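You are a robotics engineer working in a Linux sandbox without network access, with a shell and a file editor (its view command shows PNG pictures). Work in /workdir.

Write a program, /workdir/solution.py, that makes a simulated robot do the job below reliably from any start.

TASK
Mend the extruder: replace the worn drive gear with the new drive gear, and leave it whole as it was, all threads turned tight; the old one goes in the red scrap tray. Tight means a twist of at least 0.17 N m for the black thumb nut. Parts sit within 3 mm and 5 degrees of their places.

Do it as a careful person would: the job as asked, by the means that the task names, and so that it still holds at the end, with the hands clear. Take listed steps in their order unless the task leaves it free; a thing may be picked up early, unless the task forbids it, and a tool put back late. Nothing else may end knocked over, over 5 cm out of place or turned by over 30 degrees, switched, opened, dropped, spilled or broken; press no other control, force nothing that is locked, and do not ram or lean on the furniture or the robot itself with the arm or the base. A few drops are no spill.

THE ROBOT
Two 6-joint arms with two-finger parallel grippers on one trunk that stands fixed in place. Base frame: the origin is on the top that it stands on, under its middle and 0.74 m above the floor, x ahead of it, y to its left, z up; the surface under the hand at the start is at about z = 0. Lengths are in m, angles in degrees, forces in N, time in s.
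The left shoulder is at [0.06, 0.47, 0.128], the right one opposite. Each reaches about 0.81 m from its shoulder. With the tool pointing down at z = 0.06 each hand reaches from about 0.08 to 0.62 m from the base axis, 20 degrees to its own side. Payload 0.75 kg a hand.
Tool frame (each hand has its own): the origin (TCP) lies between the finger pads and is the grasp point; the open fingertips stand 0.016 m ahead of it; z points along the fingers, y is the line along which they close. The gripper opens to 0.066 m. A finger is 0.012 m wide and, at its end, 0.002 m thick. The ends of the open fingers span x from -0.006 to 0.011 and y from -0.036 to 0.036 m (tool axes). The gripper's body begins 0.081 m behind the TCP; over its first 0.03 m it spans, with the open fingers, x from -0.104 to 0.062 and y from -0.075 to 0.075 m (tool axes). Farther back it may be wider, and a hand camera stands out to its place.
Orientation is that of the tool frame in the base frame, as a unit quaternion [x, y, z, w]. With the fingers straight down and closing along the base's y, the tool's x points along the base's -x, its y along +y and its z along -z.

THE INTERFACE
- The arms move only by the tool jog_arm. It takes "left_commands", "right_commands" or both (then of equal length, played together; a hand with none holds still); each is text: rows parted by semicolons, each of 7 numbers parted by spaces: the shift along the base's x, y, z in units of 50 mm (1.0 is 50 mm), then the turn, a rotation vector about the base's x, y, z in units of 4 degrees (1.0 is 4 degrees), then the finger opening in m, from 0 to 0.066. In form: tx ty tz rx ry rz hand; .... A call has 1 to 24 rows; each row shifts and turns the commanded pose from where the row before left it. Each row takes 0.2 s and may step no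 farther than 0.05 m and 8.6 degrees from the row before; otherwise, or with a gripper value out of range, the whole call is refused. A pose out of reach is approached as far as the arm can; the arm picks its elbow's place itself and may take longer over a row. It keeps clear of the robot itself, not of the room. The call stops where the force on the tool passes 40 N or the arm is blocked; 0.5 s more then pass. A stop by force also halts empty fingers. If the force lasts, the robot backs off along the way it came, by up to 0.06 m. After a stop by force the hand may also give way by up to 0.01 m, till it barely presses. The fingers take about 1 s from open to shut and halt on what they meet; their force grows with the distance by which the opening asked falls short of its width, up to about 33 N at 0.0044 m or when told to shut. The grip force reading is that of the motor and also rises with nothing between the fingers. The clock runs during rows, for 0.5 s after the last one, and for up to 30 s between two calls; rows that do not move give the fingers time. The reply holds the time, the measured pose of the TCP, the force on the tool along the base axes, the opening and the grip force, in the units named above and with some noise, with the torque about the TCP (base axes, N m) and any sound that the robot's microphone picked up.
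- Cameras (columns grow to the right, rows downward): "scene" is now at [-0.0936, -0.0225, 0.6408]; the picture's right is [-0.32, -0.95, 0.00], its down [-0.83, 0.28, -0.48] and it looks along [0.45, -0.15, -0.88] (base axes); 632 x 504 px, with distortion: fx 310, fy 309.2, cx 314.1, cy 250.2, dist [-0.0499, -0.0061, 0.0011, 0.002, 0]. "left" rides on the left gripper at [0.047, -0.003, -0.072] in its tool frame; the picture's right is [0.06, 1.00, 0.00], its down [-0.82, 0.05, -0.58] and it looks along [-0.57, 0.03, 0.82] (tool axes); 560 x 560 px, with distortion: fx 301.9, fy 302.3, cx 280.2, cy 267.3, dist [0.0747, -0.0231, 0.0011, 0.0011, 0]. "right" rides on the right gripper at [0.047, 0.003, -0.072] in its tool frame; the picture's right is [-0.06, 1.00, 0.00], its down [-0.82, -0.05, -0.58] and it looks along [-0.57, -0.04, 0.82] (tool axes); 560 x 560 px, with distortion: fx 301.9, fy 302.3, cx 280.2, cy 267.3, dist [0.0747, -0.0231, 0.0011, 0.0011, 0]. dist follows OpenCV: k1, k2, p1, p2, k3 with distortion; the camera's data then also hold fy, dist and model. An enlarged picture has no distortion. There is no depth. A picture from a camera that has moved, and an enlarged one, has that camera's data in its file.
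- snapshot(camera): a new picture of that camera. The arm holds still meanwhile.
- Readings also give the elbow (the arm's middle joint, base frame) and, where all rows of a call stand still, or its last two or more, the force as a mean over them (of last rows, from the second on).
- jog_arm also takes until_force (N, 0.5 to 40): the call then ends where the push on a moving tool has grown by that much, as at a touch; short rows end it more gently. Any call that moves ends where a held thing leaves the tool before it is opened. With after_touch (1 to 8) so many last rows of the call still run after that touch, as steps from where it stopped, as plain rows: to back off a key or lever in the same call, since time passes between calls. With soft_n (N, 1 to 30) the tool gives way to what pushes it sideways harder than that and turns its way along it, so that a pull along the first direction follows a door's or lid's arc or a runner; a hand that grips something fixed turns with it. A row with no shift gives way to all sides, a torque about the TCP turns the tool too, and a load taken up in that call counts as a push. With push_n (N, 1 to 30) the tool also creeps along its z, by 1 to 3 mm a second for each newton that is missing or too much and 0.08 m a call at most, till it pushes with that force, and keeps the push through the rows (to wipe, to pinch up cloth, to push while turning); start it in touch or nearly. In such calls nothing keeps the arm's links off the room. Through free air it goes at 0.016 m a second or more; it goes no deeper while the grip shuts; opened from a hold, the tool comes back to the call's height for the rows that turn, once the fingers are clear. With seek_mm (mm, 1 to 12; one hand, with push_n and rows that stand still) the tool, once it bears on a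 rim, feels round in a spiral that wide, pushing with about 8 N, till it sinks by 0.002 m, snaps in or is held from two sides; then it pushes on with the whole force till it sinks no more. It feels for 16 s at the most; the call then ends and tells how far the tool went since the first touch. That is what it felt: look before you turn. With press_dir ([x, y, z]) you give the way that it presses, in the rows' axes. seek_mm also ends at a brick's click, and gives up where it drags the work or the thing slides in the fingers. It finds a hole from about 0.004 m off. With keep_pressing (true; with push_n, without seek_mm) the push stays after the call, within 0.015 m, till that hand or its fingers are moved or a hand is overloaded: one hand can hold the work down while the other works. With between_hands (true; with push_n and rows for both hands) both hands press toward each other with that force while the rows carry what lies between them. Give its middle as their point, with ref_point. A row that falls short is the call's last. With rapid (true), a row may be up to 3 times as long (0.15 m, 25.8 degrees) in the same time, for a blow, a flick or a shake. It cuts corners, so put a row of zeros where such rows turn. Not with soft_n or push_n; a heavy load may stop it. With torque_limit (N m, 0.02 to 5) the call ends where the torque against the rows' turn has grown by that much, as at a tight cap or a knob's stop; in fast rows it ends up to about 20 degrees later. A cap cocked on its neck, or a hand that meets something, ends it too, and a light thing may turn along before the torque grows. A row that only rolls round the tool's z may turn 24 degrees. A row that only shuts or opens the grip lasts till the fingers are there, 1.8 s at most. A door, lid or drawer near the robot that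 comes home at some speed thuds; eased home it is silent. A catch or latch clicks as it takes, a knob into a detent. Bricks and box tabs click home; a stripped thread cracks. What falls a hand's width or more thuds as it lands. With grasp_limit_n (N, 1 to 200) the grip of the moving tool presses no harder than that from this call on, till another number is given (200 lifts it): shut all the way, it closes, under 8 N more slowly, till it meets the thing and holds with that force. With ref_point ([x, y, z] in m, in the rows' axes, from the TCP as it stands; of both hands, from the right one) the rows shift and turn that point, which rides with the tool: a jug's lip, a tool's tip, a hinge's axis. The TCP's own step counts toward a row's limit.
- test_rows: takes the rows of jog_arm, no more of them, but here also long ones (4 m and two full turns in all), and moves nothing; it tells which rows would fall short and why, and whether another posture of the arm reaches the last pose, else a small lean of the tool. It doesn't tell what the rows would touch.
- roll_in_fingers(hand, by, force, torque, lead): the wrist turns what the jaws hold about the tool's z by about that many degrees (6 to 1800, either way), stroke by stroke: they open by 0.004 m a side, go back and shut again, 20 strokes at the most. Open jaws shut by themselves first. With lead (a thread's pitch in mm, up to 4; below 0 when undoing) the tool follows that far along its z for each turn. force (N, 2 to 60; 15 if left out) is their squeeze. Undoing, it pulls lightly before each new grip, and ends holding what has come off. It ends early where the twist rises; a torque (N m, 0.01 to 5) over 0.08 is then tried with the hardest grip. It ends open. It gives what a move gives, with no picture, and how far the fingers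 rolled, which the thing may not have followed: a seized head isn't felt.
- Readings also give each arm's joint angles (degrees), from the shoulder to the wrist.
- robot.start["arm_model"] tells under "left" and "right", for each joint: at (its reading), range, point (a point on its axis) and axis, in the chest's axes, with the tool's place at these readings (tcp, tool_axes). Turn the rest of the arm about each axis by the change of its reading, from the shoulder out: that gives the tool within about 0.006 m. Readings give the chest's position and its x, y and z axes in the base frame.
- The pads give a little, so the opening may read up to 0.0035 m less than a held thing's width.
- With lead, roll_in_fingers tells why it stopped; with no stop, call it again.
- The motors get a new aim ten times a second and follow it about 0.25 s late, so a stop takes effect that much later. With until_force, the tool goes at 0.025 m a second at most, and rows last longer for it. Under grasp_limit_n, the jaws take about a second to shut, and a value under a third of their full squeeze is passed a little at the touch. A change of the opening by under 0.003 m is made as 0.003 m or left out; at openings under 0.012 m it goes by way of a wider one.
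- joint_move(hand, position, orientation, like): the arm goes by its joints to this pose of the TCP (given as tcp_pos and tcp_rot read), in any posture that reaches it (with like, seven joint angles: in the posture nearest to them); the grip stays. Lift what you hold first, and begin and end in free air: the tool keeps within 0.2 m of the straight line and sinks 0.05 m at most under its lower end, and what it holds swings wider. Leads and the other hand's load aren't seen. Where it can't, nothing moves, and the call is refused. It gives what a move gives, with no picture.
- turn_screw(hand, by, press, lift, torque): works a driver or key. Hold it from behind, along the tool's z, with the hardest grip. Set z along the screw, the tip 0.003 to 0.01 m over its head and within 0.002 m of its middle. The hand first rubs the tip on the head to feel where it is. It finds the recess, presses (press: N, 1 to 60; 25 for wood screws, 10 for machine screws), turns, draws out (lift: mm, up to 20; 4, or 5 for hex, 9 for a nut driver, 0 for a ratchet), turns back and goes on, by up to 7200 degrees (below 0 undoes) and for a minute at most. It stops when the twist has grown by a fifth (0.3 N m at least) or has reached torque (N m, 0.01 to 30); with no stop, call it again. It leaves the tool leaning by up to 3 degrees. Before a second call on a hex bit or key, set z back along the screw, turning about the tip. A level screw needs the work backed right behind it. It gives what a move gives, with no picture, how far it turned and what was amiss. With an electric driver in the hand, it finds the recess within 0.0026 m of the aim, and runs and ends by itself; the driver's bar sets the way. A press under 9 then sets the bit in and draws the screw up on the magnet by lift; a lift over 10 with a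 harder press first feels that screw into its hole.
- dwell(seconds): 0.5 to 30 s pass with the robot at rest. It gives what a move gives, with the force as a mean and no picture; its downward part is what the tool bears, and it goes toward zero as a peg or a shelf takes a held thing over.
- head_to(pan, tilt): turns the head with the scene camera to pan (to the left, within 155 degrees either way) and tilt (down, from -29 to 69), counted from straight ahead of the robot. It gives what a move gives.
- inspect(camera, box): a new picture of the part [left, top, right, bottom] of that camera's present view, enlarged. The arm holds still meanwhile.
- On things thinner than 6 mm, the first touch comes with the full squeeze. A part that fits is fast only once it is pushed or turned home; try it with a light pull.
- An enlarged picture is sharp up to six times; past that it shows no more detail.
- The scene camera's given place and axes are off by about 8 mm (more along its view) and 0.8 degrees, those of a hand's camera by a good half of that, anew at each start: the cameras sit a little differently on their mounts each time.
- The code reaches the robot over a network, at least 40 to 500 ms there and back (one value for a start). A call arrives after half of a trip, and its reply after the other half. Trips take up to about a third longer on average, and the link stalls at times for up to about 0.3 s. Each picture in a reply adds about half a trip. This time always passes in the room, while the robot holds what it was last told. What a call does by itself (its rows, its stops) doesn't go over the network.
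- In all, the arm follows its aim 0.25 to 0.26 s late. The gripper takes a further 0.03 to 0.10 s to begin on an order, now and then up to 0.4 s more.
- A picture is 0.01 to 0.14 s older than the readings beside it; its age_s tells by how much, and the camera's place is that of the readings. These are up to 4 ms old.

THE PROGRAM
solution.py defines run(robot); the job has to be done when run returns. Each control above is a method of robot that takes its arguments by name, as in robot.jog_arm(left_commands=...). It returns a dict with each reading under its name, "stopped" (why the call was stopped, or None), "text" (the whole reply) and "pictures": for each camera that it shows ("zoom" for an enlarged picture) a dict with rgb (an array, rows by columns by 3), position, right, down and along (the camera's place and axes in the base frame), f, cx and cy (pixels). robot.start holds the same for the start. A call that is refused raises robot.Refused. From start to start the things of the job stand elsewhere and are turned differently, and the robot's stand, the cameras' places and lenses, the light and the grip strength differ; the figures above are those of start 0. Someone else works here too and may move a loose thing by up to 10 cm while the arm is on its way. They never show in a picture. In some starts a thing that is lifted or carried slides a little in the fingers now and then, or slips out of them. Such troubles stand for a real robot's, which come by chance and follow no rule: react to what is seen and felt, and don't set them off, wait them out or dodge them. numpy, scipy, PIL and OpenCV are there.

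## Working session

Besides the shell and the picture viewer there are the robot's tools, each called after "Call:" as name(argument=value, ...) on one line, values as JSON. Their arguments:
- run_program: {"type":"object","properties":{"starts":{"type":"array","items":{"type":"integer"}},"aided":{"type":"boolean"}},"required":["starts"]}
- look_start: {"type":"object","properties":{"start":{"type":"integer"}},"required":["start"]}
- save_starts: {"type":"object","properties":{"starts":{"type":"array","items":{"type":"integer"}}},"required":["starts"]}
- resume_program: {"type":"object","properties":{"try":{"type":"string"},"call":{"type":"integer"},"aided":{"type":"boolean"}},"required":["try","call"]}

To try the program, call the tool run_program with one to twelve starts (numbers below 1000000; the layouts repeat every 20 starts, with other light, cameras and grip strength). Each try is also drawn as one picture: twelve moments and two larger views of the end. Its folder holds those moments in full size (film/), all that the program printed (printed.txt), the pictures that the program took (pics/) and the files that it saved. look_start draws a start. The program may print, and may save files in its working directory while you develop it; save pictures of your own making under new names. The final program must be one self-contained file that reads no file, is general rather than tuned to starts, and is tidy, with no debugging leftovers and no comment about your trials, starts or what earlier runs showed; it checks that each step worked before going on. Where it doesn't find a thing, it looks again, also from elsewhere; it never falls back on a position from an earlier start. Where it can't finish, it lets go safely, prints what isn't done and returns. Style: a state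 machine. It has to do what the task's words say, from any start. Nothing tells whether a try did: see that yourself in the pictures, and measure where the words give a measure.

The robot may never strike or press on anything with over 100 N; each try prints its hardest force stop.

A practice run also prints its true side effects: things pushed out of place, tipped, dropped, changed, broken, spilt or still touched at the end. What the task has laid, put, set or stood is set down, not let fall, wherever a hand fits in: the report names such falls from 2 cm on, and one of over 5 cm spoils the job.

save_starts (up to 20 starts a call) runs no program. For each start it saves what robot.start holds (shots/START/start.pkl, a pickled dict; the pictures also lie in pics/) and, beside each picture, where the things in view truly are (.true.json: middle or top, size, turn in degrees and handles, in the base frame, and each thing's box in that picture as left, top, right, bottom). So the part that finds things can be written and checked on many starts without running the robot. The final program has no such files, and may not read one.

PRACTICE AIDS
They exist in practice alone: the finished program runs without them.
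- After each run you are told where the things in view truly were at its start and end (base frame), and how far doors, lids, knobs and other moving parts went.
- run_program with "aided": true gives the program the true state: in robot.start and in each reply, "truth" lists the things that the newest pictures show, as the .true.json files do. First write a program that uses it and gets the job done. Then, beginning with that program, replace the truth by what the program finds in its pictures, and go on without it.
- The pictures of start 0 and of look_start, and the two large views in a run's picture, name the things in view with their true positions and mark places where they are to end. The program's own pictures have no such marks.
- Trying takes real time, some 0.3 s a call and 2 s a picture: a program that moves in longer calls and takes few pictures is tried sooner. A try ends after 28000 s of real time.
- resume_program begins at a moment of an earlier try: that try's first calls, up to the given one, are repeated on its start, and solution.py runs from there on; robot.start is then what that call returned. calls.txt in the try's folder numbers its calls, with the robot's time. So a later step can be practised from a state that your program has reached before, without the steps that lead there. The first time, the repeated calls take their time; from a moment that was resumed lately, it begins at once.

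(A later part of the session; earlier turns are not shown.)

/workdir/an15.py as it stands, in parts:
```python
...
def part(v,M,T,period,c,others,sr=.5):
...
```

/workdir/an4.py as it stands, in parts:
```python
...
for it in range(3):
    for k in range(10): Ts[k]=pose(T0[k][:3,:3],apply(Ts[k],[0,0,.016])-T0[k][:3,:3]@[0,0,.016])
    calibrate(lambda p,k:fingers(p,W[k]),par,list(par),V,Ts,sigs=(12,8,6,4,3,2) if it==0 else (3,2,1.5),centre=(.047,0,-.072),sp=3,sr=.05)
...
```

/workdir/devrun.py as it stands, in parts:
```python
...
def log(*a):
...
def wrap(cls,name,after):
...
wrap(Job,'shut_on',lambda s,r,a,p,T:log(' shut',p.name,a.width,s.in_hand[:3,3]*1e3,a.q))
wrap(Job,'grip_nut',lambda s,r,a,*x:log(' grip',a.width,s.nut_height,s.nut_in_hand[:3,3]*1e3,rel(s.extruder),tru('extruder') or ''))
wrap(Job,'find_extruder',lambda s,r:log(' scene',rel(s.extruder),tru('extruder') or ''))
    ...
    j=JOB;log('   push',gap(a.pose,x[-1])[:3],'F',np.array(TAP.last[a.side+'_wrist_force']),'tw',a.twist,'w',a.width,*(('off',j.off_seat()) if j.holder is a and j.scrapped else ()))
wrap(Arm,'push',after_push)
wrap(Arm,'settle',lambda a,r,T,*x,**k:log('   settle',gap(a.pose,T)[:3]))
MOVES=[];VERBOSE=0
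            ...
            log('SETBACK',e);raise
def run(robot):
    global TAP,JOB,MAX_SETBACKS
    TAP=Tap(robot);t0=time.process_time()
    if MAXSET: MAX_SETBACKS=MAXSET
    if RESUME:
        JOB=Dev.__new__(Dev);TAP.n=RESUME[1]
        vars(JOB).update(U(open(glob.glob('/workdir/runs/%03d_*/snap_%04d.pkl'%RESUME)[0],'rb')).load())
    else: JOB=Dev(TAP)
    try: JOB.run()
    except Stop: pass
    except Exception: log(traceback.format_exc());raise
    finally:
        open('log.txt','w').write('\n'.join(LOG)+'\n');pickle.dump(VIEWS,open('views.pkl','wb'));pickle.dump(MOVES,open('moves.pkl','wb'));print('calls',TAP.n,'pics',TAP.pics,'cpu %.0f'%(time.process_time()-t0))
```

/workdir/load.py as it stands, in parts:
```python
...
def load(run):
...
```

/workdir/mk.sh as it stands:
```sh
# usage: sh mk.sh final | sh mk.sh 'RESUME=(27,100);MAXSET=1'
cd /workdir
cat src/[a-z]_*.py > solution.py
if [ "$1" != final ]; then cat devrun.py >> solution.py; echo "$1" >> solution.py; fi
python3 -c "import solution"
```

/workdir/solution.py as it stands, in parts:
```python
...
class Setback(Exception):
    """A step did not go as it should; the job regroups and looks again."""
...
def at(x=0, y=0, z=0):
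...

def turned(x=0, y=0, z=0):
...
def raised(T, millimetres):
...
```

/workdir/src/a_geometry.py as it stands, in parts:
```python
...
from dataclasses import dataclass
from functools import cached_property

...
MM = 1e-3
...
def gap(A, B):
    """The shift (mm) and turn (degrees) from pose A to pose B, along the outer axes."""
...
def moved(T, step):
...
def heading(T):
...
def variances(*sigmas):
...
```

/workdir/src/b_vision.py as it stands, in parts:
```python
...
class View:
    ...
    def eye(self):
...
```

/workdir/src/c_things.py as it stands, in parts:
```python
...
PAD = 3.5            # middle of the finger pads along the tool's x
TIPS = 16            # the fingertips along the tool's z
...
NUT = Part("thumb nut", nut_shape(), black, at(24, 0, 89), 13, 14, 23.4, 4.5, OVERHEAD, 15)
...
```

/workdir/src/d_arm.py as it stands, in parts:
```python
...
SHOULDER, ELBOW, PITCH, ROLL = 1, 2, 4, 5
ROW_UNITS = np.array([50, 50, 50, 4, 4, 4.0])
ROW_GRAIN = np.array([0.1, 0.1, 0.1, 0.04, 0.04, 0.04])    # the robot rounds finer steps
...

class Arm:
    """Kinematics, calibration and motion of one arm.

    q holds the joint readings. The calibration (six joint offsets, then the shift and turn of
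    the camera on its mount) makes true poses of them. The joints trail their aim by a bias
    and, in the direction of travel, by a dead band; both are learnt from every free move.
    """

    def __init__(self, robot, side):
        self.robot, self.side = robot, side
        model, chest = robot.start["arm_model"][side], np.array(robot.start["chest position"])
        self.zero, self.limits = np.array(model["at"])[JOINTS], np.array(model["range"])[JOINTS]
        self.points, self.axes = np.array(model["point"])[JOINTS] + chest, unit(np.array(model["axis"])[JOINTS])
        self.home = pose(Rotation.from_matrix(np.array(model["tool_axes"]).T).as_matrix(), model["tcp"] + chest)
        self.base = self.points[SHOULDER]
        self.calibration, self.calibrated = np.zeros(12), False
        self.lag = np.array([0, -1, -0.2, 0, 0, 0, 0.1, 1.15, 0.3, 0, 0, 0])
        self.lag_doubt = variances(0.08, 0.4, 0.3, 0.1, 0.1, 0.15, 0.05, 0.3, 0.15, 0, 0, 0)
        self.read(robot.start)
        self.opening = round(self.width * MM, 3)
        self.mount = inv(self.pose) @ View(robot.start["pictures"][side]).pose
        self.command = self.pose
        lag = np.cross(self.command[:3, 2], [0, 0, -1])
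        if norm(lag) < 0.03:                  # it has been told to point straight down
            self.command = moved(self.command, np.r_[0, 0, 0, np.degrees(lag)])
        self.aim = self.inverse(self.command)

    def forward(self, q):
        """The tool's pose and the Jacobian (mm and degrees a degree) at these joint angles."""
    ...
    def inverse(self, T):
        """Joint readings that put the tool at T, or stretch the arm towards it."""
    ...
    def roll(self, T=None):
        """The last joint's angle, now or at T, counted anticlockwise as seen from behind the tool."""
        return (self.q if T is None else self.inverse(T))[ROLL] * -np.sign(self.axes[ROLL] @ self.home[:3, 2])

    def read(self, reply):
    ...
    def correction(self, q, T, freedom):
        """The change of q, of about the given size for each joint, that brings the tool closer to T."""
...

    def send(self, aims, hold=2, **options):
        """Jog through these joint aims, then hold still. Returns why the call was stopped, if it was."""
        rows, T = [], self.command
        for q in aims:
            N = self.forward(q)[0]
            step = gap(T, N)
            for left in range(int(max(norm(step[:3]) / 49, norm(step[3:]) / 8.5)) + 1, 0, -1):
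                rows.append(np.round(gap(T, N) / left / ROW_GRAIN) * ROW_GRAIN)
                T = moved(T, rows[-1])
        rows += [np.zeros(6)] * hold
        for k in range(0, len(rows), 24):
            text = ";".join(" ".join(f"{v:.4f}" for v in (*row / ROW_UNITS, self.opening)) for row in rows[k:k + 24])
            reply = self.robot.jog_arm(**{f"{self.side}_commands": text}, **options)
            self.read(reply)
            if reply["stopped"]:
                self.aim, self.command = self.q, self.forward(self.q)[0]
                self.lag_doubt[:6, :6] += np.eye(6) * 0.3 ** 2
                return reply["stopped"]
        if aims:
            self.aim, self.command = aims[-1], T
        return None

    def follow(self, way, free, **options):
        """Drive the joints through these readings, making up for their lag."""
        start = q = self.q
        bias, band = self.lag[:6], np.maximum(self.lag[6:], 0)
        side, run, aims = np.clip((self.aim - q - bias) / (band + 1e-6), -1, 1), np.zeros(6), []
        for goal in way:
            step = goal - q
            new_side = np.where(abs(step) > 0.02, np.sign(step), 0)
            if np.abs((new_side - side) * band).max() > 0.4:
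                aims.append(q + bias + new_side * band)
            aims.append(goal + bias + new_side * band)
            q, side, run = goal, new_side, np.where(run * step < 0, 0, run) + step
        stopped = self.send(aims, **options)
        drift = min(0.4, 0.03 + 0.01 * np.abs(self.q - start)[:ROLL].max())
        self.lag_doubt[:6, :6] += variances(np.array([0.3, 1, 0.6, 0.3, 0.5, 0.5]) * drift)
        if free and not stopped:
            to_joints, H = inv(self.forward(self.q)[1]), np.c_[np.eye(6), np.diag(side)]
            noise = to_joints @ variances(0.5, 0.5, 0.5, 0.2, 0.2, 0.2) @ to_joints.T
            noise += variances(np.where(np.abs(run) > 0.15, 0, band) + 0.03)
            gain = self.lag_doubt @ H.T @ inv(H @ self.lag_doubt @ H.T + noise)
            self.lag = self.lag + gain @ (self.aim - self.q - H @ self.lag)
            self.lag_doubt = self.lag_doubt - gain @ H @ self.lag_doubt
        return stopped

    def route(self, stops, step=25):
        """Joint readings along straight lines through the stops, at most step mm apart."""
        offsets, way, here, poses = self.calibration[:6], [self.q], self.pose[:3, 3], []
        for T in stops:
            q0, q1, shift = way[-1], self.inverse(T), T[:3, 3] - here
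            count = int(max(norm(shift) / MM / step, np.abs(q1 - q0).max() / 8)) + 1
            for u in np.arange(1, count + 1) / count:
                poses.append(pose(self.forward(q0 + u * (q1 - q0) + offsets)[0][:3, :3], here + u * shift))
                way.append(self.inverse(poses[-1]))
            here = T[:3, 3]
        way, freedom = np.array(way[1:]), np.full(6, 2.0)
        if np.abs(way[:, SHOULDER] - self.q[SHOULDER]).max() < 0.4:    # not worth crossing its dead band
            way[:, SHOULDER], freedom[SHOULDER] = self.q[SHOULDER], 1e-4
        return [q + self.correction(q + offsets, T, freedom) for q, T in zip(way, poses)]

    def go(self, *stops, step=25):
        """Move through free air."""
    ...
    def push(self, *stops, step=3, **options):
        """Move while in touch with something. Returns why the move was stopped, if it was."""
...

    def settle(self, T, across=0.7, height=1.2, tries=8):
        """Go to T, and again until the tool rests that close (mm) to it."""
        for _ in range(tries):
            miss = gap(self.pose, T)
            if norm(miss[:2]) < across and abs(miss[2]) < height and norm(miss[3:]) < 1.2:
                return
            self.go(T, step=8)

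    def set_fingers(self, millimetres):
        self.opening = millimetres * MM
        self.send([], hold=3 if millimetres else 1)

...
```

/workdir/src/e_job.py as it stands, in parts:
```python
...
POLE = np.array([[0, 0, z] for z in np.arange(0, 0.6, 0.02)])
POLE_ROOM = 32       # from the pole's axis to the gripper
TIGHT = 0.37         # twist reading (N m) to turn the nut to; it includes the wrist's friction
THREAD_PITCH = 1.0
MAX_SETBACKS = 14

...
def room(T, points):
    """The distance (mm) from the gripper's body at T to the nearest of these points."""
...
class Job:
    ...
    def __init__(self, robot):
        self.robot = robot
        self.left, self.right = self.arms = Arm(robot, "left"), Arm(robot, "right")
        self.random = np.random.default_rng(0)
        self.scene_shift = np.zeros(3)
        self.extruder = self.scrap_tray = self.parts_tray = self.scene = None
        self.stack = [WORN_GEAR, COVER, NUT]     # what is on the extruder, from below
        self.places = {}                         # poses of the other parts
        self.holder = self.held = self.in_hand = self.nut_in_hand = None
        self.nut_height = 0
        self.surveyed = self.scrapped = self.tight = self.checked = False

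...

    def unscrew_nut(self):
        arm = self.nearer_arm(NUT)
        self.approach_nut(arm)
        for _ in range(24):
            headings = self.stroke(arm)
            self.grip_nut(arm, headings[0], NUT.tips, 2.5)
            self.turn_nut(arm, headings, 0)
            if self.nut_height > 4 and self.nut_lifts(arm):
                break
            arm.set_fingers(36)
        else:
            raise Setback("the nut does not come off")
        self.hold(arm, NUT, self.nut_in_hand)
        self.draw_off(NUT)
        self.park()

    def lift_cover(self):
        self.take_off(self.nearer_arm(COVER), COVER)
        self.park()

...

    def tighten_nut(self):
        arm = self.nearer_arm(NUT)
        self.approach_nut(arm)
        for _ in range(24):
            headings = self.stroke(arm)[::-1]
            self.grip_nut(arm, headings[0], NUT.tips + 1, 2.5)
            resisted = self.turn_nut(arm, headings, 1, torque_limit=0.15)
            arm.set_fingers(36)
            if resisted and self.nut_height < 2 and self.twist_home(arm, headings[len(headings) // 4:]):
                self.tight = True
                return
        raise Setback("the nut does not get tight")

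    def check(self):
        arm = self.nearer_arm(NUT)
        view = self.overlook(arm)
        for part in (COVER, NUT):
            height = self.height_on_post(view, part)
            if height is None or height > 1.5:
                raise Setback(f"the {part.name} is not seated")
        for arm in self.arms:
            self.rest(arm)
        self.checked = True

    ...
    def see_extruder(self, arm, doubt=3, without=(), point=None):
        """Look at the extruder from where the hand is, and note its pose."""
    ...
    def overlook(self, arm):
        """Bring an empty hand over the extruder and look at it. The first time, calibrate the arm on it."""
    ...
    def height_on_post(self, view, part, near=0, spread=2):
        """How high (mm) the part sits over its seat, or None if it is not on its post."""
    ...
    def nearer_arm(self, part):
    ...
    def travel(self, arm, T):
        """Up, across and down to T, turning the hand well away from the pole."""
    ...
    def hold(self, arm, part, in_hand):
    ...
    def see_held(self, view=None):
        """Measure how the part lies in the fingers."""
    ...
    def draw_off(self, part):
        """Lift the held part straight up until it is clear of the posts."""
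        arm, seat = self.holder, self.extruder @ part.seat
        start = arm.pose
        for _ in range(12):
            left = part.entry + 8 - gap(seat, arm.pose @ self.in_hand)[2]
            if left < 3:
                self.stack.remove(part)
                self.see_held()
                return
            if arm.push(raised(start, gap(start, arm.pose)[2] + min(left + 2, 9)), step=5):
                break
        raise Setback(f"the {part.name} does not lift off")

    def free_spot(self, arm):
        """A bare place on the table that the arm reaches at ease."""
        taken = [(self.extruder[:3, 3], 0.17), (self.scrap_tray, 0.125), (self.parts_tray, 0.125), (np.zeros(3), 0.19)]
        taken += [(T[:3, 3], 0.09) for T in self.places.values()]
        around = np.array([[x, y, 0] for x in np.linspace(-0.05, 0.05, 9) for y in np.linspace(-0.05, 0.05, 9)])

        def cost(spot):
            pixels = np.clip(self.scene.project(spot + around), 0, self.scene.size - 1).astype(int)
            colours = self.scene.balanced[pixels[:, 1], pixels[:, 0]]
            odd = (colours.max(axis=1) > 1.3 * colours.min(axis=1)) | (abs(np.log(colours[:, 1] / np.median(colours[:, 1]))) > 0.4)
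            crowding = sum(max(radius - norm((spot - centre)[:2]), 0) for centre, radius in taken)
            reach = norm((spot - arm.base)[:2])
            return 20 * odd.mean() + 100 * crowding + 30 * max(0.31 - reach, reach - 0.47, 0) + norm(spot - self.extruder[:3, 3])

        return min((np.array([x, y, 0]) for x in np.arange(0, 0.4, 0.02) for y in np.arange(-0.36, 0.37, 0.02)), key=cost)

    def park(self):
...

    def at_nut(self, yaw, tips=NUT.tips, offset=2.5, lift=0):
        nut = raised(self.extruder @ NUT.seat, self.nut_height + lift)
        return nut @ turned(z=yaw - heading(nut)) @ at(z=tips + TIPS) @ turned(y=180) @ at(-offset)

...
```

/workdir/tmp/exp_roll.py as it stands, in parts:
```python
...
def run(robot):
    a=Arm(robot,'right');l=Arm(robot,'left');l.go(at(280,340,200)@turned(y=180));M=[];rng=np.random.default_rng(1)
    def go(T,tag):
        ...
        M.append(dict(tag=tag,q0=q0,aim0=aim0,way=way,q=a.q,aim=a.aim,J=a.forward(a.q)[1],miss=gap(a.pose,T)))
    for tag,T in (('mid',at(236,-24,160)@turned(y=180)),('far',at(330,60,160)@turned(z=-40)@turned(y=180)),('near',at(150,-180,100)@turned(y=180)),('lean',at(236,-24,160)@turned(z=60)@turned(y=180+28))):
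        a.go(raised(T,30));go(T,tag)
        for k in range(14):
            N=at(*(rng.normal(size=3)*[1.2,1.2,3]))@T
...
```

```bash
cd /workdir; python3 - <<'E'
p='src/d_arm.py';s=open(p).read()
s=s.replace("            self.lag = self.lag + gain @ (self.aim - self.q - H @ self.lag)\n","            self.lag = np.clip(self.lag + gain @ (self.aim - self.q - H @ self.lag), -3, 3)\n")
s=s.replace("        return [q + self.correction(q + offsets, T, freedom) for q, T in zip(way, poses)]","""        if way[-1, ELBOW] < 15:
            raise Setback(f"the {self.side} arm does not reach so far")
        return [q + np.clip(self.correction(q + offsets, T, freedom), -1.5, 1.5) for q, T in zip(way, poses)]""")
open(p,'w').write(s)
p='tmp/exp_roll.py';s=open(p).read()
s=s.replace("at(330,60,160)@turned(z=-40)","at(575,-340,130)@turned(z=0)").replace("range(14)","range(10)")
s=s.replace("a.go(raised(T,30));go(T,tag)","a.go(at(280,-340,200)@turned(y=180));a.go(raised(T,20));go(T,tag)")
open(p,'w').write(s)
E
cat src/[a-d]_*.py tmp/exp_roll.py > solution.py; python3 -c "import solution"
```

```text
(no output)
```

Call:
run_program(starts=[1,5], aided=true)

```text
start 1: the program ran to its end; ended at 215 s after 133 calls; force stops 0; side effects: none; picture: runs/035_start1/film.png
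truly, at the start (base frame, m): extruder middle [0.238, 0.0, 0.051], turned -96.0 degrees; new drive gear middle [0.234, 0.17, 0.016], turned -86.0 degrees; extruder cover middle [0.238, 0.0, 0.084], turned -96.0 degrees; black thumb nut middle [0.236, -0.024, 0.096], turned -96.0 degrees; scrap top [0.24, -0.185, 0.004], turned -105.0 degrees; extruder leaflet middle [0.476, -0.073, 0.133], turned -90.0 degrees; red scrap tray middle [0.24, -0.185, 0.013], turned -105.0 degrees; blue parts tray middle [0.234, 0.17, 0.006], turned -86.0 degrees; teal refill coil middle [0.45, 0.42, 0.018], turned -172.0 degrees
truly, at the end (base frame, m): extruder middle [0.238, 0.0, 0.051], turned -96.0 degrees; new drive gear middle [0.234, 0.17, 0.016], turned -86.0 degrees; extruder cover middle [0.238, 0.0, 0.084], turned -96.0 degrees; black thumb nut middle [0.236, -0.024, 0.096], turned -96.0 degrees; scrap top [0.24, -0.185, 0.004], turned -105.0 degrees; red scrap tray middle [0.24, -0.185, 0.013], turned -105.0 degrees; blue parts tray middle [0.234, 0.17, 0.006], turned -86.0 degrees; teal refill coil middle [0.45, 0.42, 0.018], turned -172.0 degrees; extruder leaflet middle [0.523, -0.07, 0.133], turned -76.0 degrees
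mid [[-0.1, 0.3, 2.6], [-0.5, -0.1, 0.1], [-0.5, -0.0, -0.0]]
mid [[-1.3, -0.3, 0.1], [-1.2, -0.5, -0.4], [0.0, 0.4, -0.6]]
mid [[-0.3, 0.3, -0.9], [-0.3, 0.4, -0.8], [0.5, 0.3, -0.7]]
mid [[0.2, 0.4, 0.1], [0.2, 0.1, -0.1], [0.2, -0.0, -0.3]]
mid [[1.0, -0.3, -0.4], [1.2, 0.7, 1.1], [0.9, 0.7, 0.8]]
mid [[1.1, 0.4, 0.1], [0.7, 0.2, -0.3], [0.4, -0.1, -0.7]]
mid [[-0.2, -1.7, -1.1], [-0.6, -1.1, -0.7], [-0.5, -0.8, -0.6]]
mid [[0.0, 0.3, 0.8], [0.7, -1.4, -2.4], [0.7, 0.8, -1.0]]
mid [[-0.4, 0.0, 1.9], [-0.2, -0.3, 1.3], [-0.3, -0.4, 0.2]]
mid [[0.8, 1.5, 1.3], [-0.2, -0.2, -1.3], [0.6, 0.9, 0.5]]
far [[1.8, -0.4, -0.3], [1.7, -0.3, -0.2], [1.7, -0.3, -0.2]]
far [[-0.4, 0.4, 1.8], [-0.4, -0.3, -1.9], [-0.5, 0.6, -0.7]]
far [[1.1, 0.2, 3.5], [0.3, 0.3, 3.8], [0.1, 0.4, 3.3]]
far [[-0.3, 0.6, 0.6], [-0.4, 0.5, 0.5], [-0.4, 0.5, 0.3]]
far [[-0.6, 0.5, 2.0], [-0.5, 0.6, 1.7], [-0.5, 0.1, 1.4]]
far [[-0.3, 0.0, -0.3], [1.3, 0.4, 1.5], [-0.3, 0.0, -1.6]]
far [[0.1, 0.6, -0.9], [0.5, 0.5, -0.6], [1.0, 0.2, -0.4]]
far [[-0.6, -0.1, -1.6], [-0.4, -0.0, -1.5], [-0.3, -0.0, -1.3]]
far [[-0.3, 0.3, -0.6], [0.0, -0.4, -0.7], [0.3, 0.5, 0.5]]
far [[0.3, -0.2, -0.1], [0.4, -0.1, -0.1], [1.2, 0.3, 1.2]]
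near [[-0.6, 0.9, -0.4], [-0.6, 1.6, 1.0], [-0.1, 1.1, 0.9]]
near [[-0.6, -0.1, 1.7], [-0.4, -0.4, 1.4], [-0.3, -0.6, 1.1]]
near [[-0.8, -0.1, -0.7], [-0.3, 1.5, 0.5], [0.9, 0.7, -0.0]]
near [[0.6, -1.0, 0.1], [-0.5, -0.3, 0.1], [-0.3, 0.2, -0.2]]
near [[-0.7, -0.4, 0.6], [-0.8, -0.6, 0.3], [-0.8, -0.8, 0.1]]
near [[0.1, 0.1, -1.3], [0.1, 0.4, -1.0], [0.2, 0.6, -0.8]]
near [[0.4, -0.0, -0.5], [0.0, 0.1, -0.6], [0.1, 0.3, -0.4]]
near [[0.9, 0.4, 1.0], [-0.3, 0.1, 0.7], [0.0, -0.7, -0.1]]
near [[-0.1, 1.1, 0.6], [0.3, 0.6, 0.3], [0.4, 0.0, -0.0]]
near [[0.6, -1.5, -0.1], [-0.1, -0.3, 0.7], [-0.4, -0.3, 0.6]]
lean [[6.8, 12.8, 12.9], [7.8, 16.2, 14.4], [8.3, 17.5, 15.1]]
lean [[8.0, 17.5, 12.0], [8.0, 16.6, 12.0], [8.1, 16.9, 14.0]]
lean [[8.3, 16.4, 16.5], [7.9, 17.0, 16.2], [8.4, 17.6, 14.8]]
lean [[9.1, 18.1, 16.9], [8.8, 18.5, 19.1], [9.3, 18.0, 17.9]]
lean [[10.6, 20.2, 16.8], [10.2, 19.7, 15.9], [9.9, 20.6, 14.9]]
lean [[8.2, 17.2, 13.6], [7.9, 16.3, 13.1], [8.2, 17.0, 16.6]]
lean [[8.6, 17.2, 13.7], [9.4, 18.4, 19.9], [8.8, 18.0, 14.5]]
lean [[9.1, 19.2, 13.7], [9.5, 19.2, 12.0], [9.7, 19.4, 14.8]]
lean [[8.8, 17.1, 12.8], [9.0, 16.9, 13.0], [9.1, 16.9, 16.5]]
lean [[8.8, 16.4, 19.4], [9.2, 18.0, 19.5], [8.2, 18.0, 15.4]]

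start 5: the program ran to its end; ended at 215 s after 133 calls; force stops 0; side effects: none; picture: runs/035_start5/film.png
truly, at the start (base frame, m): extruder middle [0.281, 0.001, 0.051], turned -47.0 degrees; new drive gear middle [0.273, 0.191, 0.016], turned -110.0 degrees; extruder cover middle [0.281, 0.001, 0.084], turned -47.0 degrees; black thumb nut middle [0.298, -0.016, 0.096], turned -47.0 degrees; scrap top [0.289, -0.216, 0.004], turned -88.0 degrees; red scrap tray middle [0.289, -0.216, 0.013], turned -88.0 degrees; extruder leaflet middle [0.539, -0.108, 0.133], turned -94.0 degrees; blue parts tray middle [0.273, 0.191, 0.006], turned -110.0 degrees
truly, at the end (base frame, m): extruder middle [0.281, 0.001, 0.051], turned -47.0 degrees; new drive gear middle [0.273, 0.191, 0.016], turned -110.0 degrees; extruder cover middle [0.281, 0.001, 0.084], turned -47.0 degrees; black thumb nut middle [0.298, -0.016, 0.096], turned -47.0 degrees; scrap top [0.289, -0.216, 0.004], turned -88.0 degrees; red scrap tray middle [0.289, -0.216, 0.013], turned -88.0 degrees; blue parts tray middle [0.273, 0.191, 0.006], turned -110.0 degrees; teal refill coil middle [0.5, 0.37, 0.018], turned -172.0 degrees; extruder leaflet middle [0.584, -0.139, 0.133], turned -69.0 degrees
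mid [[0.0, -0.3, 1.1], [-0.2, -0.3, 0.9], [-0.3, -0.4, 0.8]]
mid [[-1.2, -1.0, 0.9], [-1.1, -1.0, 0.8], [0.0, -0.6, -0.4]]
mid [[0.6, -0.4, 0.5], [0.5, -0.4, 0.2], [0.3, -0.3, -0.1]]
mid [[0.4, -0.6, 0.2], [0.3, -0.7, 0.0], [0.0, -0.7, -0.1]]
mid [[-0.2, 0.8, 3.9], [0.3, 0.5, 3.6], [-0.8, -0.4, 0.8]]
mid [[-0.6, 0.1, 0.7], [-0.7, -0.1, -0.2], [-0.6, 0.1, -0.3]]
mid [[-0.6, -0.9, 0.5], [0.6, 0.2, 2.0], [0.1, -0.0, 1.5]]
mid [[0.3, 0.1, 0.8], [0.2, -0.1, -0.1], [0.1, -0.0, -0.4]]
mid [[-0.0, -0.2, 1.7], [-0.5, -0.3, 1.9], [-0.5, -0.4, 1.5]]
mid [[0.3, 1.5, 1.0], [0.0, 0.5, -1.1], [-0.0, 0.4, 0.1]]
far [[0.6, -0.8, -0.6], [0.7, -0.7, 1.1], [0.8, -0.6, 1.0]]
far [[0.3, 0.0, 1.5], [0.6, -0.8, 0.3], [-0.2, -0.7, -0.3]]
far [[0.3, -0.4, 4.3], [0.6, -0.6, 1.4], [0.3, -0.3, 1.2]]
far [[0.9, 0.3, 2.6], [0.3, 0.1, -0.6], [0.2, 0.2, -0.8]]
far [[-0.4, 0.2, -1.4], [0.5, 0.3, 2.2], [-0.3, 0.0, -1.2]]
far [[-0.5, 0.3, -2.3], [-0.5, 0.2, -2.1], [1.1, 0.2, 2.4]]
far [[0.1, 0.4, -0.1], [0.3, 0.2, -0.6], [0.2, -0.0, -0.6]]
far [[-0.1, -0.2, 1.0], [-0.1, -0.2, 0.9], [-0.1, -0.3, 0.8]]
far [[0.3, -0.5, -0.5], [0.0, -0.5, 0.8], [-0.2, -0.3, 0.4]]
far [[0.5, -0.6, 2.1], [0.2, -0.4, -0.4], [-0.0, -0.4, -0.5]]
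near [[-0.8, -0.6, -1.4], [-0.0, -0.7, -1.0], [0.1, -0.5, -0.9]]
near [[-1.2, -0.1, 0.3], [-1.2, -0.4, 0.1], [-1.2, -0.6, -0.1]]
near [[0.2, 0.0, -0.2], [0.2, 0.1, -0.1], [0.0, 0.2, -0.1]]
near [[-0.3, 0.3, 1.0], [-0.4, 0.0, 0.6], [-0.5, -0.3, 0.4]]
near [[-0.3, -0.2, 1.0], [0.2, -0.6, 0.4], [0.1, -0.8, 0.1]]
near [[0.5, -0.5, -1.6], [0.5, -0.2, -1.4], [0.5, -0.0, -1.2]]
near [[-0.6, 0.4, 0.9], [0.2, 0.0, 0.5], [-0.2, 0.0, 0.3]]
near [[0.6, 0.1, -1.7], [0.6, 0.5, -1.4], [0.5, 0.4, -1.3]]
near [[-0.1, 0.8, 2.0], [-0.3, 0.3, 1.0], [-0.4, -0.1, 0.6]]
near [[-0.9, -0.5, 0.6], [-0.9, -0.9, 0.3], [-0.7, -1.0, 0.2]]
lean [[6.8, 14.2, 14.8], [7.4, 17.2, 16.5], [8.4, 19.4, 12.9]]
lean [[7.7, 17.5, 12.1], [8.3, 17.9, 15.1], [8.0, 17.5, 13.2]]
lean [[8.1, 16.7, 11.7], [8.5, 16.9, 13.1], [8.5, 17.3, 15.7]]
lean [[9.4, 18.0, 19.9], [9.0, 17.4, 17.4], [9.1, 17.5, 17.5]]
lean [[9.5, 19.0, 17.4], [9.7, 19.1, 15.2], [10.0, 18.5, 12.8]]
lean [[7.5, 15.4, 13.5], [7.9, 15.8, 14.8], [8.6, 16.7, 19.2]]
lean [[9.6, 18.0, 18.1], [9.3, 17.5, 14.3], [9.6, 18.1, 13.5]]
lean [[9.2, 17.3, 17.4], [8.6, 16.8, 12.9], [9.2, 18.0, 14.7]]
lean [[8.9, 18.0, 12.9], [9.2, 18.0, 15.4], [9.1, 17.4, 13.9]]
lean [[9.4, 17.1, 17.1], [9.1, 16.8, 14.8], [9.0, 17.1, 14.8]]
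```

```bash
cd /workdir; ls runs | tail -3; python3 - <<'E'
import pickle,numpy as np
np.set_printoptions(precision=2, suppress=True, linewidth=170)
M=pickle.load(open('runs/035_start1/moves.pkl','rb'))
for m in M[:62]: print(m['tag'],'want',(m['way'][-1]-m['q0'])[:5],'daim',(m['aim']-m['aim0'])[:5],'got',(m['q']-m['q0'])[:5],'lead',(m['aim']-m['q'])[:5])
E
```

```text
034_start1
035_start1
035_start5
mid want [-0.01 -0.8   3.55  0.26 -3.39] daim [-0.09 -1.84  4.46  0.12 -3.58] got [-0.05  0.02  3.75  0.03 -3.18] lead [-0.01 -1.79  0.55  0.17 -0.73]
mid want [ 0.04 -0.59 -0.76  0.23  0.11] daim [-0.   -0.54 -1.27  0.07  0.23] got [ 0.02 -0.3  -0.73  0.2   0.19] lead [-0.04 -2.02  0.01  0.03 -0.69]
mid want [ 0.01 -0.   -0.5   0.03  0.44] daim [ 0.    1.06 -0.59  0.01  0.52] got [-0.02 -0.04 -0.42 -0.01  0.29] lead [-0.02 -0.93 -0.17  0.05 -0.46]
mid want [ 0.03 -0.   -0.02  0.04  0.08] daim [ 0.11 -0.03  0.39  0.01 -0.04] got [-0.   -0.04  0.03 -0.   -0.01] lead [ 0.1  -0.93  0.19  0.06 -0.49]
mid want [ 0.26 -0.   -0.06  0.04  0.27] daim [ 0.23 -0.03 -0.35  0.01  0.19] got [ 0.16 -0.02 -0.   -0.02  0.01] lead [ 0.16 -0.93 -0.16  0.08 -0.32]
mid want [ 0.1  -0.   -0.02  0.06  0.22] daim [ 0.05 -0.01  0.01  0.01 -0.01] got [ 0.01  0.01 -0.12  0.    0.08] lead [ 0.2  -0.96 -0.03  0.09 -0.41]
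mid want [ 0.09 -0.    0.07  0.06  0.15] daim [0.01 0.02 0.64 0.01 0.04] got [ 0.09 -0.04  0.03  0.02  0.34] lead [ 0.11 -0.9   0.58  0.08 -0.71]
mid want [-0.12 -0.    0.15  0.04 -0.3 ] daim [-0.36 -0.05  0.12  0.   -0.13] got [-0.19  0.01 -0.03  0.09 -0.03] lead [-0.06 -0.96  0.73 -0.   -0.82]
mid want [ 0.07 -0.    0.17 -0.05 -0.26] daim [ 0.25  0.   -0.02 -0.   -0.01] got [ 0.   -0.01  0.03  0.    0.02] lead [ 0.18 -0.95  0.69 -0.01 -0.85]
mid want [ 0.07 -0.    0.15 -0.05 -0.29] daim [ 0.   -0.01 -0.   -0.   -0.04] got [ 0.09  0.02 -0.02 -0.    0.06] lead [ 0.1  -0.99  0.71 -0.01 -0.95]
mid want [-0.16 -0.41  0.69 -0.05 -0.86] daim [-0.38 -1.31  0.5  -0.   -0.55] got [-0.17 -0.37  0.65  0.01 -0.67] lead [-0.1  -1.92  0.57 -0.03 -0.82]
mid want [ 0.02 -0.   -0.02 -0.06 -0.12] daim [ 0.12  0.94 -0.37 -0.    0.05] got [ 0.01 -0.05  0.04  0.01 -0.12] lead [ 0.01 -0.93  0.15 -0.04 -0.65]
mid want [ 0.01  0.    0.01 -0.07 -0.08] daim [ 0.   -0.05  0.07 -0.01 -0.08] got [ 0.01  0.01 -0.06 -0.01  0.03] lead [ 0.   -0.99  0.28 -0.03 -0.76]
mid want [ 0.13 -0.    0.64 -0.06 -0.54] daim [ 0.25  0.01  0.87 -0.   -0.44] got [ 0.27 -0.06  0.67 -0.1  -0.54] lead [-0.03 -0.92  0.49  0.06 -0.66]
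mid want [-0.15 -0.    0.07  0.04 -0.1 ] daim [-0.24 -0.06  0.09  0.   -0.11] got [-0.02 -0.02  0.33 -0.01 -0.06] lead [-0.25 -0.96  0.26  0.07 -0.7 ]
mid want [-0.13 -0.   -0.22  0.05 -0.08] daim [-0.01 -0.02 -0.56  0.   -0.05] got [-0.05  0.01 -0.07  0.02  0.03] lead [-0.21 -0.98 -0.24  0.05 -0.78]
mid want [-0.25  0.   -0.27  0.03 -0.19] daim [-0.17  0.02 -0.19  0.   -0.11] got [-0.13 -0.01 -0.23 -0.   -0.03] lead [-0.26 -0.95 -0.2   0.06 -0.86]
mid want [-0.12  0.   -0.02  0.03 -0.19] daim [-0.04 -0.01 -0.02 -0.   -0.04] got [-0.05  0.01 -0.09  0.02  0.01] lead [-0.25 -0.97 -0.13  0.04 -0.91]
mid want [-0.07  0.    0.06  0.02 -0.18] daim [-0.    0.01  0.66  0.    0.01] got [-0.02 -0.04 -0.02 -0.   -0.11] lead [-0.23 -0.93  0.55  0.04 -0.8 ]
mid want [ 0.11 -0.   -0.04  0.02  0.29] daim [ 0.44 -0.04 -0.79  0.    0.36] got [ 0.19 -0.03 -0.21 -0.02  0.02] lead [ 0.02 -0.94 -0.02  0.07 -0.45]
mid want [-0.07 -0.    0.22  0.04  0.22] daim [-0.27 -0.03  0.72  0.   -0.04] got [-0.11  0.04  0.03  0.1   0.09] lead [-0.14 -1.    0.67 -0.03 -0.58]
mid want [ 0.04 -0.    0.13 -0.05  0.2 ] daim [ 0.27  0.03  0.01 -0.    0.09] got [-0.   -0.03  0.08  0.01  0.01] lead [ 0.13 -0.94  0.6  -0.04 -0.49]
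mid want [ 0.06  0.   -0.47 -0.06  0.23] daim [ 0.02 -0.03 -1.23 -0.    0.05] got [ 0.02 -0.02 -0.29  0.01  0.07] lead [ 0.12 -0.95 -0.34 -0.05 -0.5 ]
mid want [ 0.03  0.4  -0.8  -0.07  0.85] daim [ 0.    1.32 -0.63 -0.    0.69] got [ 0.19  0.33 -1.13 -0.11  0.9 ] lead [-0.07  0.04  0.16  0.06 -0.72]
mid want [-0.16  0.    0.45  0.04 -0.19] daim [-0.27 -0.85  0.87  0.   -0.12] got [-0.1   0.02  0.24  0.    0.33] lead [-0.24 -0.83  0.8   0.06 -1.16]
mid want [ 0.1  -0.93  2.36  0.04 -1.65] daim [ 0.42 -1.87  2.11  0.   -1.19] got [ 0.07 -0.59  2.17  0.   -1.43] lead [ 0.1  -2.11  0.73  0.06 -0.92]
mid want [ 0.03 -0.   -0.36  0.04  0.39] daim [ 0.    1.17 -1.2   0.    0.6 ] got [ 0.03 -0.03 -0.07  0.01 -0.01] lead [ 0.07 -0.91 -0.4   0.05 -0.31]
mid want [-0.01 -0.   -0.25  0.03  0.35] daim [-0.14 -0.02  0.04  0.   -0.02] got [-0.   -0.06 -0.13 -0.02  0.11] lead [-0.06 -0.87 -0.23  0.07 -0.44]
mid want [-0.2   0.47 -1.01  0.04  0.33] daim [-0.33  1.41 -0.88  0.    0.11] got [-0.15  0.07 -0.12 -0.02 -0.2 ] lead [-0.24  0.47 -0.99  0.09 -0.13]
mid want [-0.05  0.41 -0.89  0.06  0.53] daim [-0.01 -0.02 -0.09  0.    0.01] got [-0.04  0.01 -0.51  0.01 -0.02] lead [-0.21  0.44 -0.57  0.08 -0.11]
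mid want [-0.01  0.    0.25  0.05 -0.15] daim [ 0.14 -1.31  1.29  0.   -0.67] got [-0.01  0.    0.34  0.11  0.03] lead [-0.06 -0.87  0.38 -0.03 -0.8 ]
far want [ 0.09 -1.55  4.57 -0.47 -3.95] daim [ 0.26 -3.33  4.94 -0.18 -3.82] got [ 0.   -1.2   4.08  0.01 -3.03] lead [ 0.28 -2.17  1.35 -0.66 -1.48]
far want [-0.11  0.    0.08 -0.48 -1.1 ] daim [-0.44  1.27 -0.45 -0.13 -0.41] got [-0.13 -0.04  0.09 -0.19 -0.68] lead [-0.02 -0.85  0.8  -0.6  -1.22]
far want [ 0.02  0.    0.06 -0.3  -0.5 ] daim [ 0.28 -0.06  0.1  -0.06 -0.14] got [-0.01  0.01 -0.    0.   -0.01] lead [ 0.27 -0.92  0.91 -0.66 -1.35]
far want [ 0.03  0.    0.04 -0.3  -0.46] daim [ 0.01 -0.    0.01 -0.05 -0.05] got [ 0.03 -0.   -0.   -0.08  0.  ] lead [ 0.25 -0.93  0.91 -0.64 -1.4 ]
far want [ 0.23  0.43 -1.33 -0.22  0.73] daim [ 0.22  1.39 -1.92 -0.03  1.14] got [ 0.18  0.65 -1.37 -0.23  0.7 ] lead [ 0.29 -0.18  0.36 -0.45 -0.96]
far want [ 0.05 -0.   -0.34  0.01  0.4 ] daim [ 0.03 -0.88 -0.38  0.    0.37] got [ 0.08  0.05 -0.8  -0.01  0.72] lead [ 0.24 -1.11  0.78 -0.43 -1.31]
far want [-0.03 -0.    0.36  0.02 -0.24] daim [-0.27  0.03  0.53  0.    0.06] got [-0.08 -0.04  0.29 -0.07 -0.24] lead [ 0.04 -1.05  1.02 -0.36 -1.01]
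far want [-0.17 -1.3   2.73  0.09 -1.56] daim [-0.21 -2.29  2.67  0.01 -1.55] got [-0.15 -1.12  3.09  0.06 -1.6 ] lead [-0.01 -2.22  0.6  -0.41 -0.96]
far want [-0.02 -0.   -0.67  0.03  0.34] daim [ 0.13  0.93 -0.97  0.    0.29] got [-0.03 -0.02  0.09 -0.   -0.3 ] lead [ 0.15 -1.28 -0.46 -0.41 -0.37]
far want [ 0.01 -0.   -0.73  0.03  0.62] daim [-0.    0.01 -0.03  0.    0.02] got [-0.01 -0.01 -0.07 -0.    0.04] lead [ 0.16 -1.25 -0.42 -0.4  -0.38]
far want [ 0.05  0.   -0.15  0.04 -0.15] daim [ 0.16  0.01  0.46  0.   -0.69] got [-0.   -0.02 -0.    0.   -0.36] lead [ 0.33 -1.22  0.04 -0.4  -0.71]
far want [ 0.06  0.   -0.11  0.03  0.18] daim [ 0.   -0.01  0.02  0.   -0.01] got [ 0.01 -0.05  0.07  0.   -0.1 ] lead [ 0.33 -1.19 -0.01 -0.4  -0.63]
far want [ 0.05  0.   -0.1   0.03  0.2 ] daim [ 0.   -0.04  0.07  0.   -0.06] got [ 0.   -0.02 -0.   -0.   -0.  ] lead [ 0.33 -1.21  0.06 -0.4  -0.68]
far want [ 0.09  0.   -0.4   0.03  0.54] daim [ 0.04 -0.01 -0.31  0.    0.35] got [ 0.07 -0.01 -0.   -0.07  0.  ] lead [ 0.31 -1.21 -0.25 -0.33 -0.33]
far want [ 0.03  0.   -0.38  0.1   0.52] daim [ 0.   -0.    0.02  0.01  0.03] got [-0.01 -0.03  0.   -0.    0.02] lead [ 0.31 -1.18 -0.24 -0.32 -0.32]
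far want [ 0.03  0.   -0.33  0.1   0.45] daim [ 0.   -0.02  0.05  0.01 -0.02] got [ 0.05  0.01 -0.07 -0.01  0.03] lead [ 0.27 -1.21 -0.11 -0.29 -0.37]
far want [ 0.1   0.   -0.04  0.12  0.07] daim [ 0.12  0.01  0.23  0.01 -0.32] got [ 0.13 -0.01 -0.09  0.01  0.01] lead [ 0.25 -1.2   0.2  -0.29 -0.7 ]
far want [-0.03  0.    0.06  0.11  0.05] daim [-0.27 -0.    0.56  0.01 -0.  ] got [-0.   -0.08  0.48 -0.   -0.03] lead [-0.02 -1.12  0.28 -0.28 -0.67]
far want [-0.03  0.   -0.28  0.11 -0.06] daim [-0.   -0.08 -0.43  0.01 -0.14] got [ 0.    0.04 -0.66  0.    0.22] lead [-0.02 -1.24  0.52 -0.28 -1.03]
far want [ 0.06  0.6  -1.22  0.11  1.05] daim [ 0.36  1.61 -1.58  0.01  1.32] got [-0.03  0.3  -0.86  0.19  0.74] lead [ 0.36  0.07 -0.2  -0.46 -0.45]
far want [ 0.09  0.    0.16 -0.07 -0.19] daim [ 0.   -1.19  1.07 -0.   -0.49] got [ 0.02 -0.03  0.1   0.01  0.02] lead [ 0.35 -1.09  0.77 -0.47 -0.96]
far want [ 0.06  0.    0.12 -0.08 -0.27] daim [ 0.   -0.03  0.04 -0.   -0.08] got [ 0.04 -0.01  0.06  0.01  0.05] lead [ 0.31 -1.11  0.75 -0.49 -1.09]
far want [ 0.05 -0.    0.56 -0.1  -0.36] daim [ 0.03 -0.01  0.49 -0.01 -0.06] got [ 0.05 -0.    0.26 -0.11 -0.23] lead [ 0.28 -1.12  0.99 -0.38 -0.92]
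far want [-0.   -0.    0.3   0.01 -0.13] daim [-0.14 -0.01  0.03  0.   -0.  ] got [-0.   -0.03  0.08 -0.   -0.01] lead [ 0.15 -1.1   0.95 -0.38 -0.91]
far want [ 0.   -0.    0.28  0.01 -0.18] daim [ 0.   -0.04  0.07  0.   -0.05] got [0.   0.01 0.02 0.   0.01] lead [ 0.15 -1.15  1.   -0.38 -0.97]
far want [-0.28  0.   -0.57  0.01  0.26] daim [-0.42  0.01 -1.36  0.    0.44] got [-0.33  0.06 -0.78  0.03  0.39] lead [ 0.06 -1.2   0.42 -0.41 -0.92]
far want [ 0.05  0.    0.11 -0.01 -0.03] daim [0.28 0.05 0.46 0.   0.09] got [ 0.1  -0.01  0.01 -0.03  0.02] lead [ 0.24 -1.13  0.87 -0.37 -0.84]
far want [-0.05  0.    0.13  0.02 -0.07] daim [-0.27 -0.02  0.03  0.   -0.03] got [-0.09 -0.03  0.27  0.01 -0.11] lead [ 0.07 -1.11  0.63 -0.39 -0.76]
far want [ 0.04 -0.    0.62  0.01 -0.43] daim [ 0.27 -0.03  0.75  0.   -0.46] got [ 0.09 -0.05  0.7  -0.02 -0.44] lead [ 0.25 -1.09  0.68 -0.37 -0.78]
far want [-0.04  0.    0.01  0.03 -0.08] daim [-0.27 -0.05 -0.19  0.   -0.09] got [-0.01  0.05 -0.1   0.    0.13] lead [-0.   -1.19  0.6  -0.37 -1.  ]
far want [-0.03 -0.    0.02  0.03 -0.12] daim [-0.    0.05  0.19  0.    0.08] got [-0.03 -0.08  0.39  0.01 -0.12] lead [ 0.02 -1.06  0.4  -0.38 -0.81]
```

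```bash
cd /workdir; python3 - <<'E'
p='src/d_arm.py';s=open(p).read()
a=s.index("    def send(self");b=s.index("    def follow(self")
s=s[:a]+'''    def jog(self, rows, aim, hold=2, **options):
        """Play rows of shift (mm) and turn (degrees) that end at this joint aim. Returns what stopped them, if anything."""
        rows = [*rows, *[np.zeros(6)] * hold]
        for k in range(0, len(rows), 24):
            text = ";".join(" ".join(f"{v:.4f}" for v in (*row / ROW_UNITS, self.opening)) for row in rows[k:k + 24])
            reply = self.robot.jog_arm(**{f"{self.side}_commands": text}, **options)
            self.read(reply)
            if reply["stopped"]:
                self.aim, self.command = self.q, self.forward(self.q)[0]
                self.lag_doubt[:6, :6] += np.eye(6) * 0.3 ** 2
                return reply["stopped"]
        self.aim, self.command = aim, reduce(moved, rows, self.command)
        return None

    def send(self, aims, **options):
        rows, T = [], self.command
        for q in aims:
            N = self.forward(q)[0]
            step = gap(T, N)
            for left in range(int(max(norm(step[:3]) / 49, norm(step[3:]) / 8.5)) + 1, 0, -1):
                rows.append(grained(gap(T, N) / left))
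                T = moved(T, rows[-1])
        return self.jog(rows, aims[-1], **options)

    def spin(self, angle, pace=22, **options):
        """Turn the last joint alone, anticlockwise as seen from behind the tool, by at most pace degrees a row."""
        count = int(abs(angle) / pace) + 1
        rows = [grained(np.r_[0, 0, 0, -self.command[:3, 2] * angle / count])] * count
        self.lag_doubt[:6, :6] += variances(np.full(6, abs(angle) / 2000))
        return self.jog(rows, self.aim + np.eye(6)[ROLL] * angle * self.roll_sign, **options)

'''+s[b:]
s=s.replace("        return (self.q if T is None else self.inverse(T))[ROLL] * -np.sign(self.axes[ROLL] @ self.home[:3, 2])","        return (self.q if T is None else self.inverse(T))[ROLL] * self.roll_sign")
s=s.replace("        self.base = self.points[SHOULDER]\n","        self.base, self.roll_sign = self.points[SHOULDER], -np.sign(self.axes[ROLL] @ self.home[:3, 2])\n")
s=s.replace("        self.send([], hold=3 if millimetres else 1)","        self.jog([], self.aim, hold=3 if millimetres else 1)")
s=s.replace("\n\nclass Arm:",'''

def grained(row):
    return np.round(row / ROW_GRAIN) * ROW_GRAIN


class Arm:''')
s=s.replace("def settle(self, T, across=0.7, height=1.2, tries=8)","def settle(self, T, across=0.8, height=2, tries=5)")
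s=s.replace("drift = min(0.4, 0.03 + 0.01 * np.abs(self.q - start)[:ROLL].max())","drift = min(0.4, 0.07 + 0.01 * np.abs(self.q - start)[:ROLL].max())")
open(p,'w').write(s)
p='src/a_geometry.py';s=open(p).read()
s=s.replace("from functools import cached_property","from functools import cached_property, reduce");open(p,'w').write(s)

p='src/e_job.py';s=open(p).read()
a=s.index("    def unscrew_nut(self)");b=s.index("    def lift_cover(self)")
s=s[:a]+'''    def unscrew_nut(self):
        arm = self.nearer_arm(NUT)
        self.approach_nut(arm)
        for _ in range(30):
            first, last = self.stroke(arm)
            if self.nut_height > THREAD_LENGTH:
                nut = self.grip_nut(arm, last, PAD)
                if self.comes_along(arm):
                    break
            self.grip_nut(arm, first)
            self.turn_nut(arm, last - first)
        else:
            raise Setback("the nut does not come off")
        self.hold(arm, NUT, nut)
        self.draw_off(NUT)
        self.park()

'''+s[b:]
a=s.index("    def tighten_nut(self)");b=s.index("    def check(self)")
s=s[:a]+'''    def tighten_nut(self):
        arm = self.nearer_arm(NUT)
        self.approach_nut(arm)
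        for _ in range(30):
            first, last = self.stroke(arm)
            self.grip_nut(arm, last)
            arm.push(raised(arm.pose, -1.8))
            resisted = self.turn_nut(arm, first - last, pace=22 if self.nut_height > 2 else 8, torque_limit=0.15)
            if resisted and self.nut_height < 2 and self.twist_home(arm, first, last):
                self.tight = True
                return
        raise Setback("the nut does not get tight")

'''+s[b:]
a=s.index("    def at_nut(self");b=s.index("def run(robot)")
s=s[:a]+'''    def at_nut(self, yaw, offset=0.5):
        """The tool's pose for turning the nut, whose axis lies at this offset along the tool's x."""
        nut = raised(self.extruder @ NUT.seat, self.nut_height)
        return nut @ turned(z=yaw - heading(nut)) @ at(z=NUT.tips + 1 + TIPS) @ turned(y=180) @ at(-offset)

    def stroke(self, arm):
        """The ends of the longest run of headings that the wrist and the pole allow, in anticlockwise order."""
        yaws = np.arange(-150, 151, 7.5) - arm.roll(self.at_nut(0))
        rooms = np.array([room(self.at_nut(yaw), POLE) for yaw in yaws])
        clear = rooms >= min(POLE_ROOM, np.percentile(rooms, 65))
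        runs = np.split(np.arange(len(yaws)), np.flatnonzero(np.diff(clear)) + 1)
        return yaws[max((run for run in runs if clear[run[0]]), key=len)[[0, -1]]]

    def approach_nut(self, arm):
        height = self.height_on_post(self.overlook(arm), NUT, 4, 4)
        if height is None:
            raise Setback("the nut is not on its stud")
        self.nut_height = max(height, 0)
        arm.opening = NUT_OPENING * MM
        self.travel(arm, raised(self.at_nut(np.mean(self.stroke(arm))), 25))
        self.see_extruder(arm, 3, [NUT])
        arm.go(self.at_nut(np.mean(self.stroke(arm))), step=8)

    def grip_nut(self, arm, yaw, offset=0.5):
        """Swing the open fingers round to the heading and shut them on the nut. Returns its pose in the hand."""
        if not arm.opening:
            arm.set_fingers(NUT_OPENING)
        if arm.spin(arm.roll(self.at_nut(yaw)) - arm.roll()):
            raise Setback("the hand cannot swing round the nut")
        height = self.height_on_post(self.see_extruder(arm, 3, [NUT]), NUT, self.nut_height, 0)
        self.nut_height = self.nut_height if height is None else max(height, 0)
        arm.settle(self.at_nut(yaw, offset))
        arm.set_fingers(0)
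        if abs(arm.width - NUT.width) > 3:
            arm.set_fingers(NUT_OPENING)
            raise Setback("the fingers missed the nut")
        in_hand = inv(arm.pose) @ raised(self.extruder @ NUT.seat, self.nut_height)
        in_hand[1, 3] = 0
        return in_hand

    def turn_nut(self, arm, angle, **options):
        """Turn the gripped nut anticlockwise by the angle. Returns what stopped it, if anything."""
        roll = arm.roll()
        stopped = arm.spin(angle, **options)
        self.nut_height = max(self.nut_height + (arm.roll() - roll) / 360 * THREAD_PITCH, 0)
        return stopped

    @staticmethod
    def comes_along(arm):
        """Pull lightly: does the gripped nut rise?"""
        start = arm.pose
        for pull, enough in ((5, 1.5), (9, 4.5)):
            if arm.push(raised(start, pull)) or gap(start, arm.pose)[2] < enough or arm.width < NUT.width - 3:
                return False
        return True

    def twist_home(self, arm, first, last):
        """Turn the seated nut on in small steps until the twist shows that it is tight."""
        self.grip_nut(arm, min(last, (first + last) / 2 + 55), 1.5)
        twists, tight = [0], False
        for _ in np.arange(4, min(last - first, 110), 4):
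            if arm.spin(-4, hold=1):
                break
            twists.append(arm.twist)
            steady = np.convolve(twists, [0.5, 0.5], "valid")
            tight = steady.max() > 0.28
            if steady[-1] > TIGHT or (tight and steady.argmax() < len(steady) - 3):
                break
        print(f"twist on the nut: {max(twists):.2f} N m")
        arm.set_fingers(NUT_OPENING)
        return tight


'''+s[b:]
s=s.replace("THREAD_PITCH = 1.0\n","THREAD_PITCH, THREAD_LENGTH = 1.0, 6.2\nNUT_OPENING = 36\n")
s=s.replace(" = self.nut_in_hand = None"," = None")
a=s.index("        start = arm.pose\n        for _ in range(12):");b=s.index("    def free_spot")
s=s[:a]+'''        start, stalls = arm.pose, 0
        while (left := part.entry + 8 - gap(seat, arm.pose @ self.in_hand)[2]) > 3:
            height = gap(start, arm.pose)[2]
            stopped = arm.push(raised(start, height + min(left + 3, 10) + 2 * stalls), step=5)
            stalls += gap(start, arm.pose)[2] < height + 2
            if stopped or stalls > 3:
                raise Setback(f"the {part.name} does not lift off")
        self.stack.remove(part)
        self.see_held()

'''+s[b:]
open(p,'w').write(s)
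p='devrun.py';s=open(p).read()
s=s.replace("s.nut_height,s.nut_in_hand[:3,3]*1e3,","s.nut_height,r[:3,3]*1e3,")
s=s.replace("wrap(Arm,'push',after_push)","wrap(Arm,'push',after_push)\nwrap(Arm,'spin',lambda a,r,x,*y,**k:log('   spin',x,'roll',a.roll(),'F',np.array(TAP.last[a.side+'_wrist_force']),'tw',a.twist,'w',a.width) if not a.opening else 0)")
open(p,'w').write(s)
E
sh mk.sh 'MAXSET=1'
```

```text
(no output)
```

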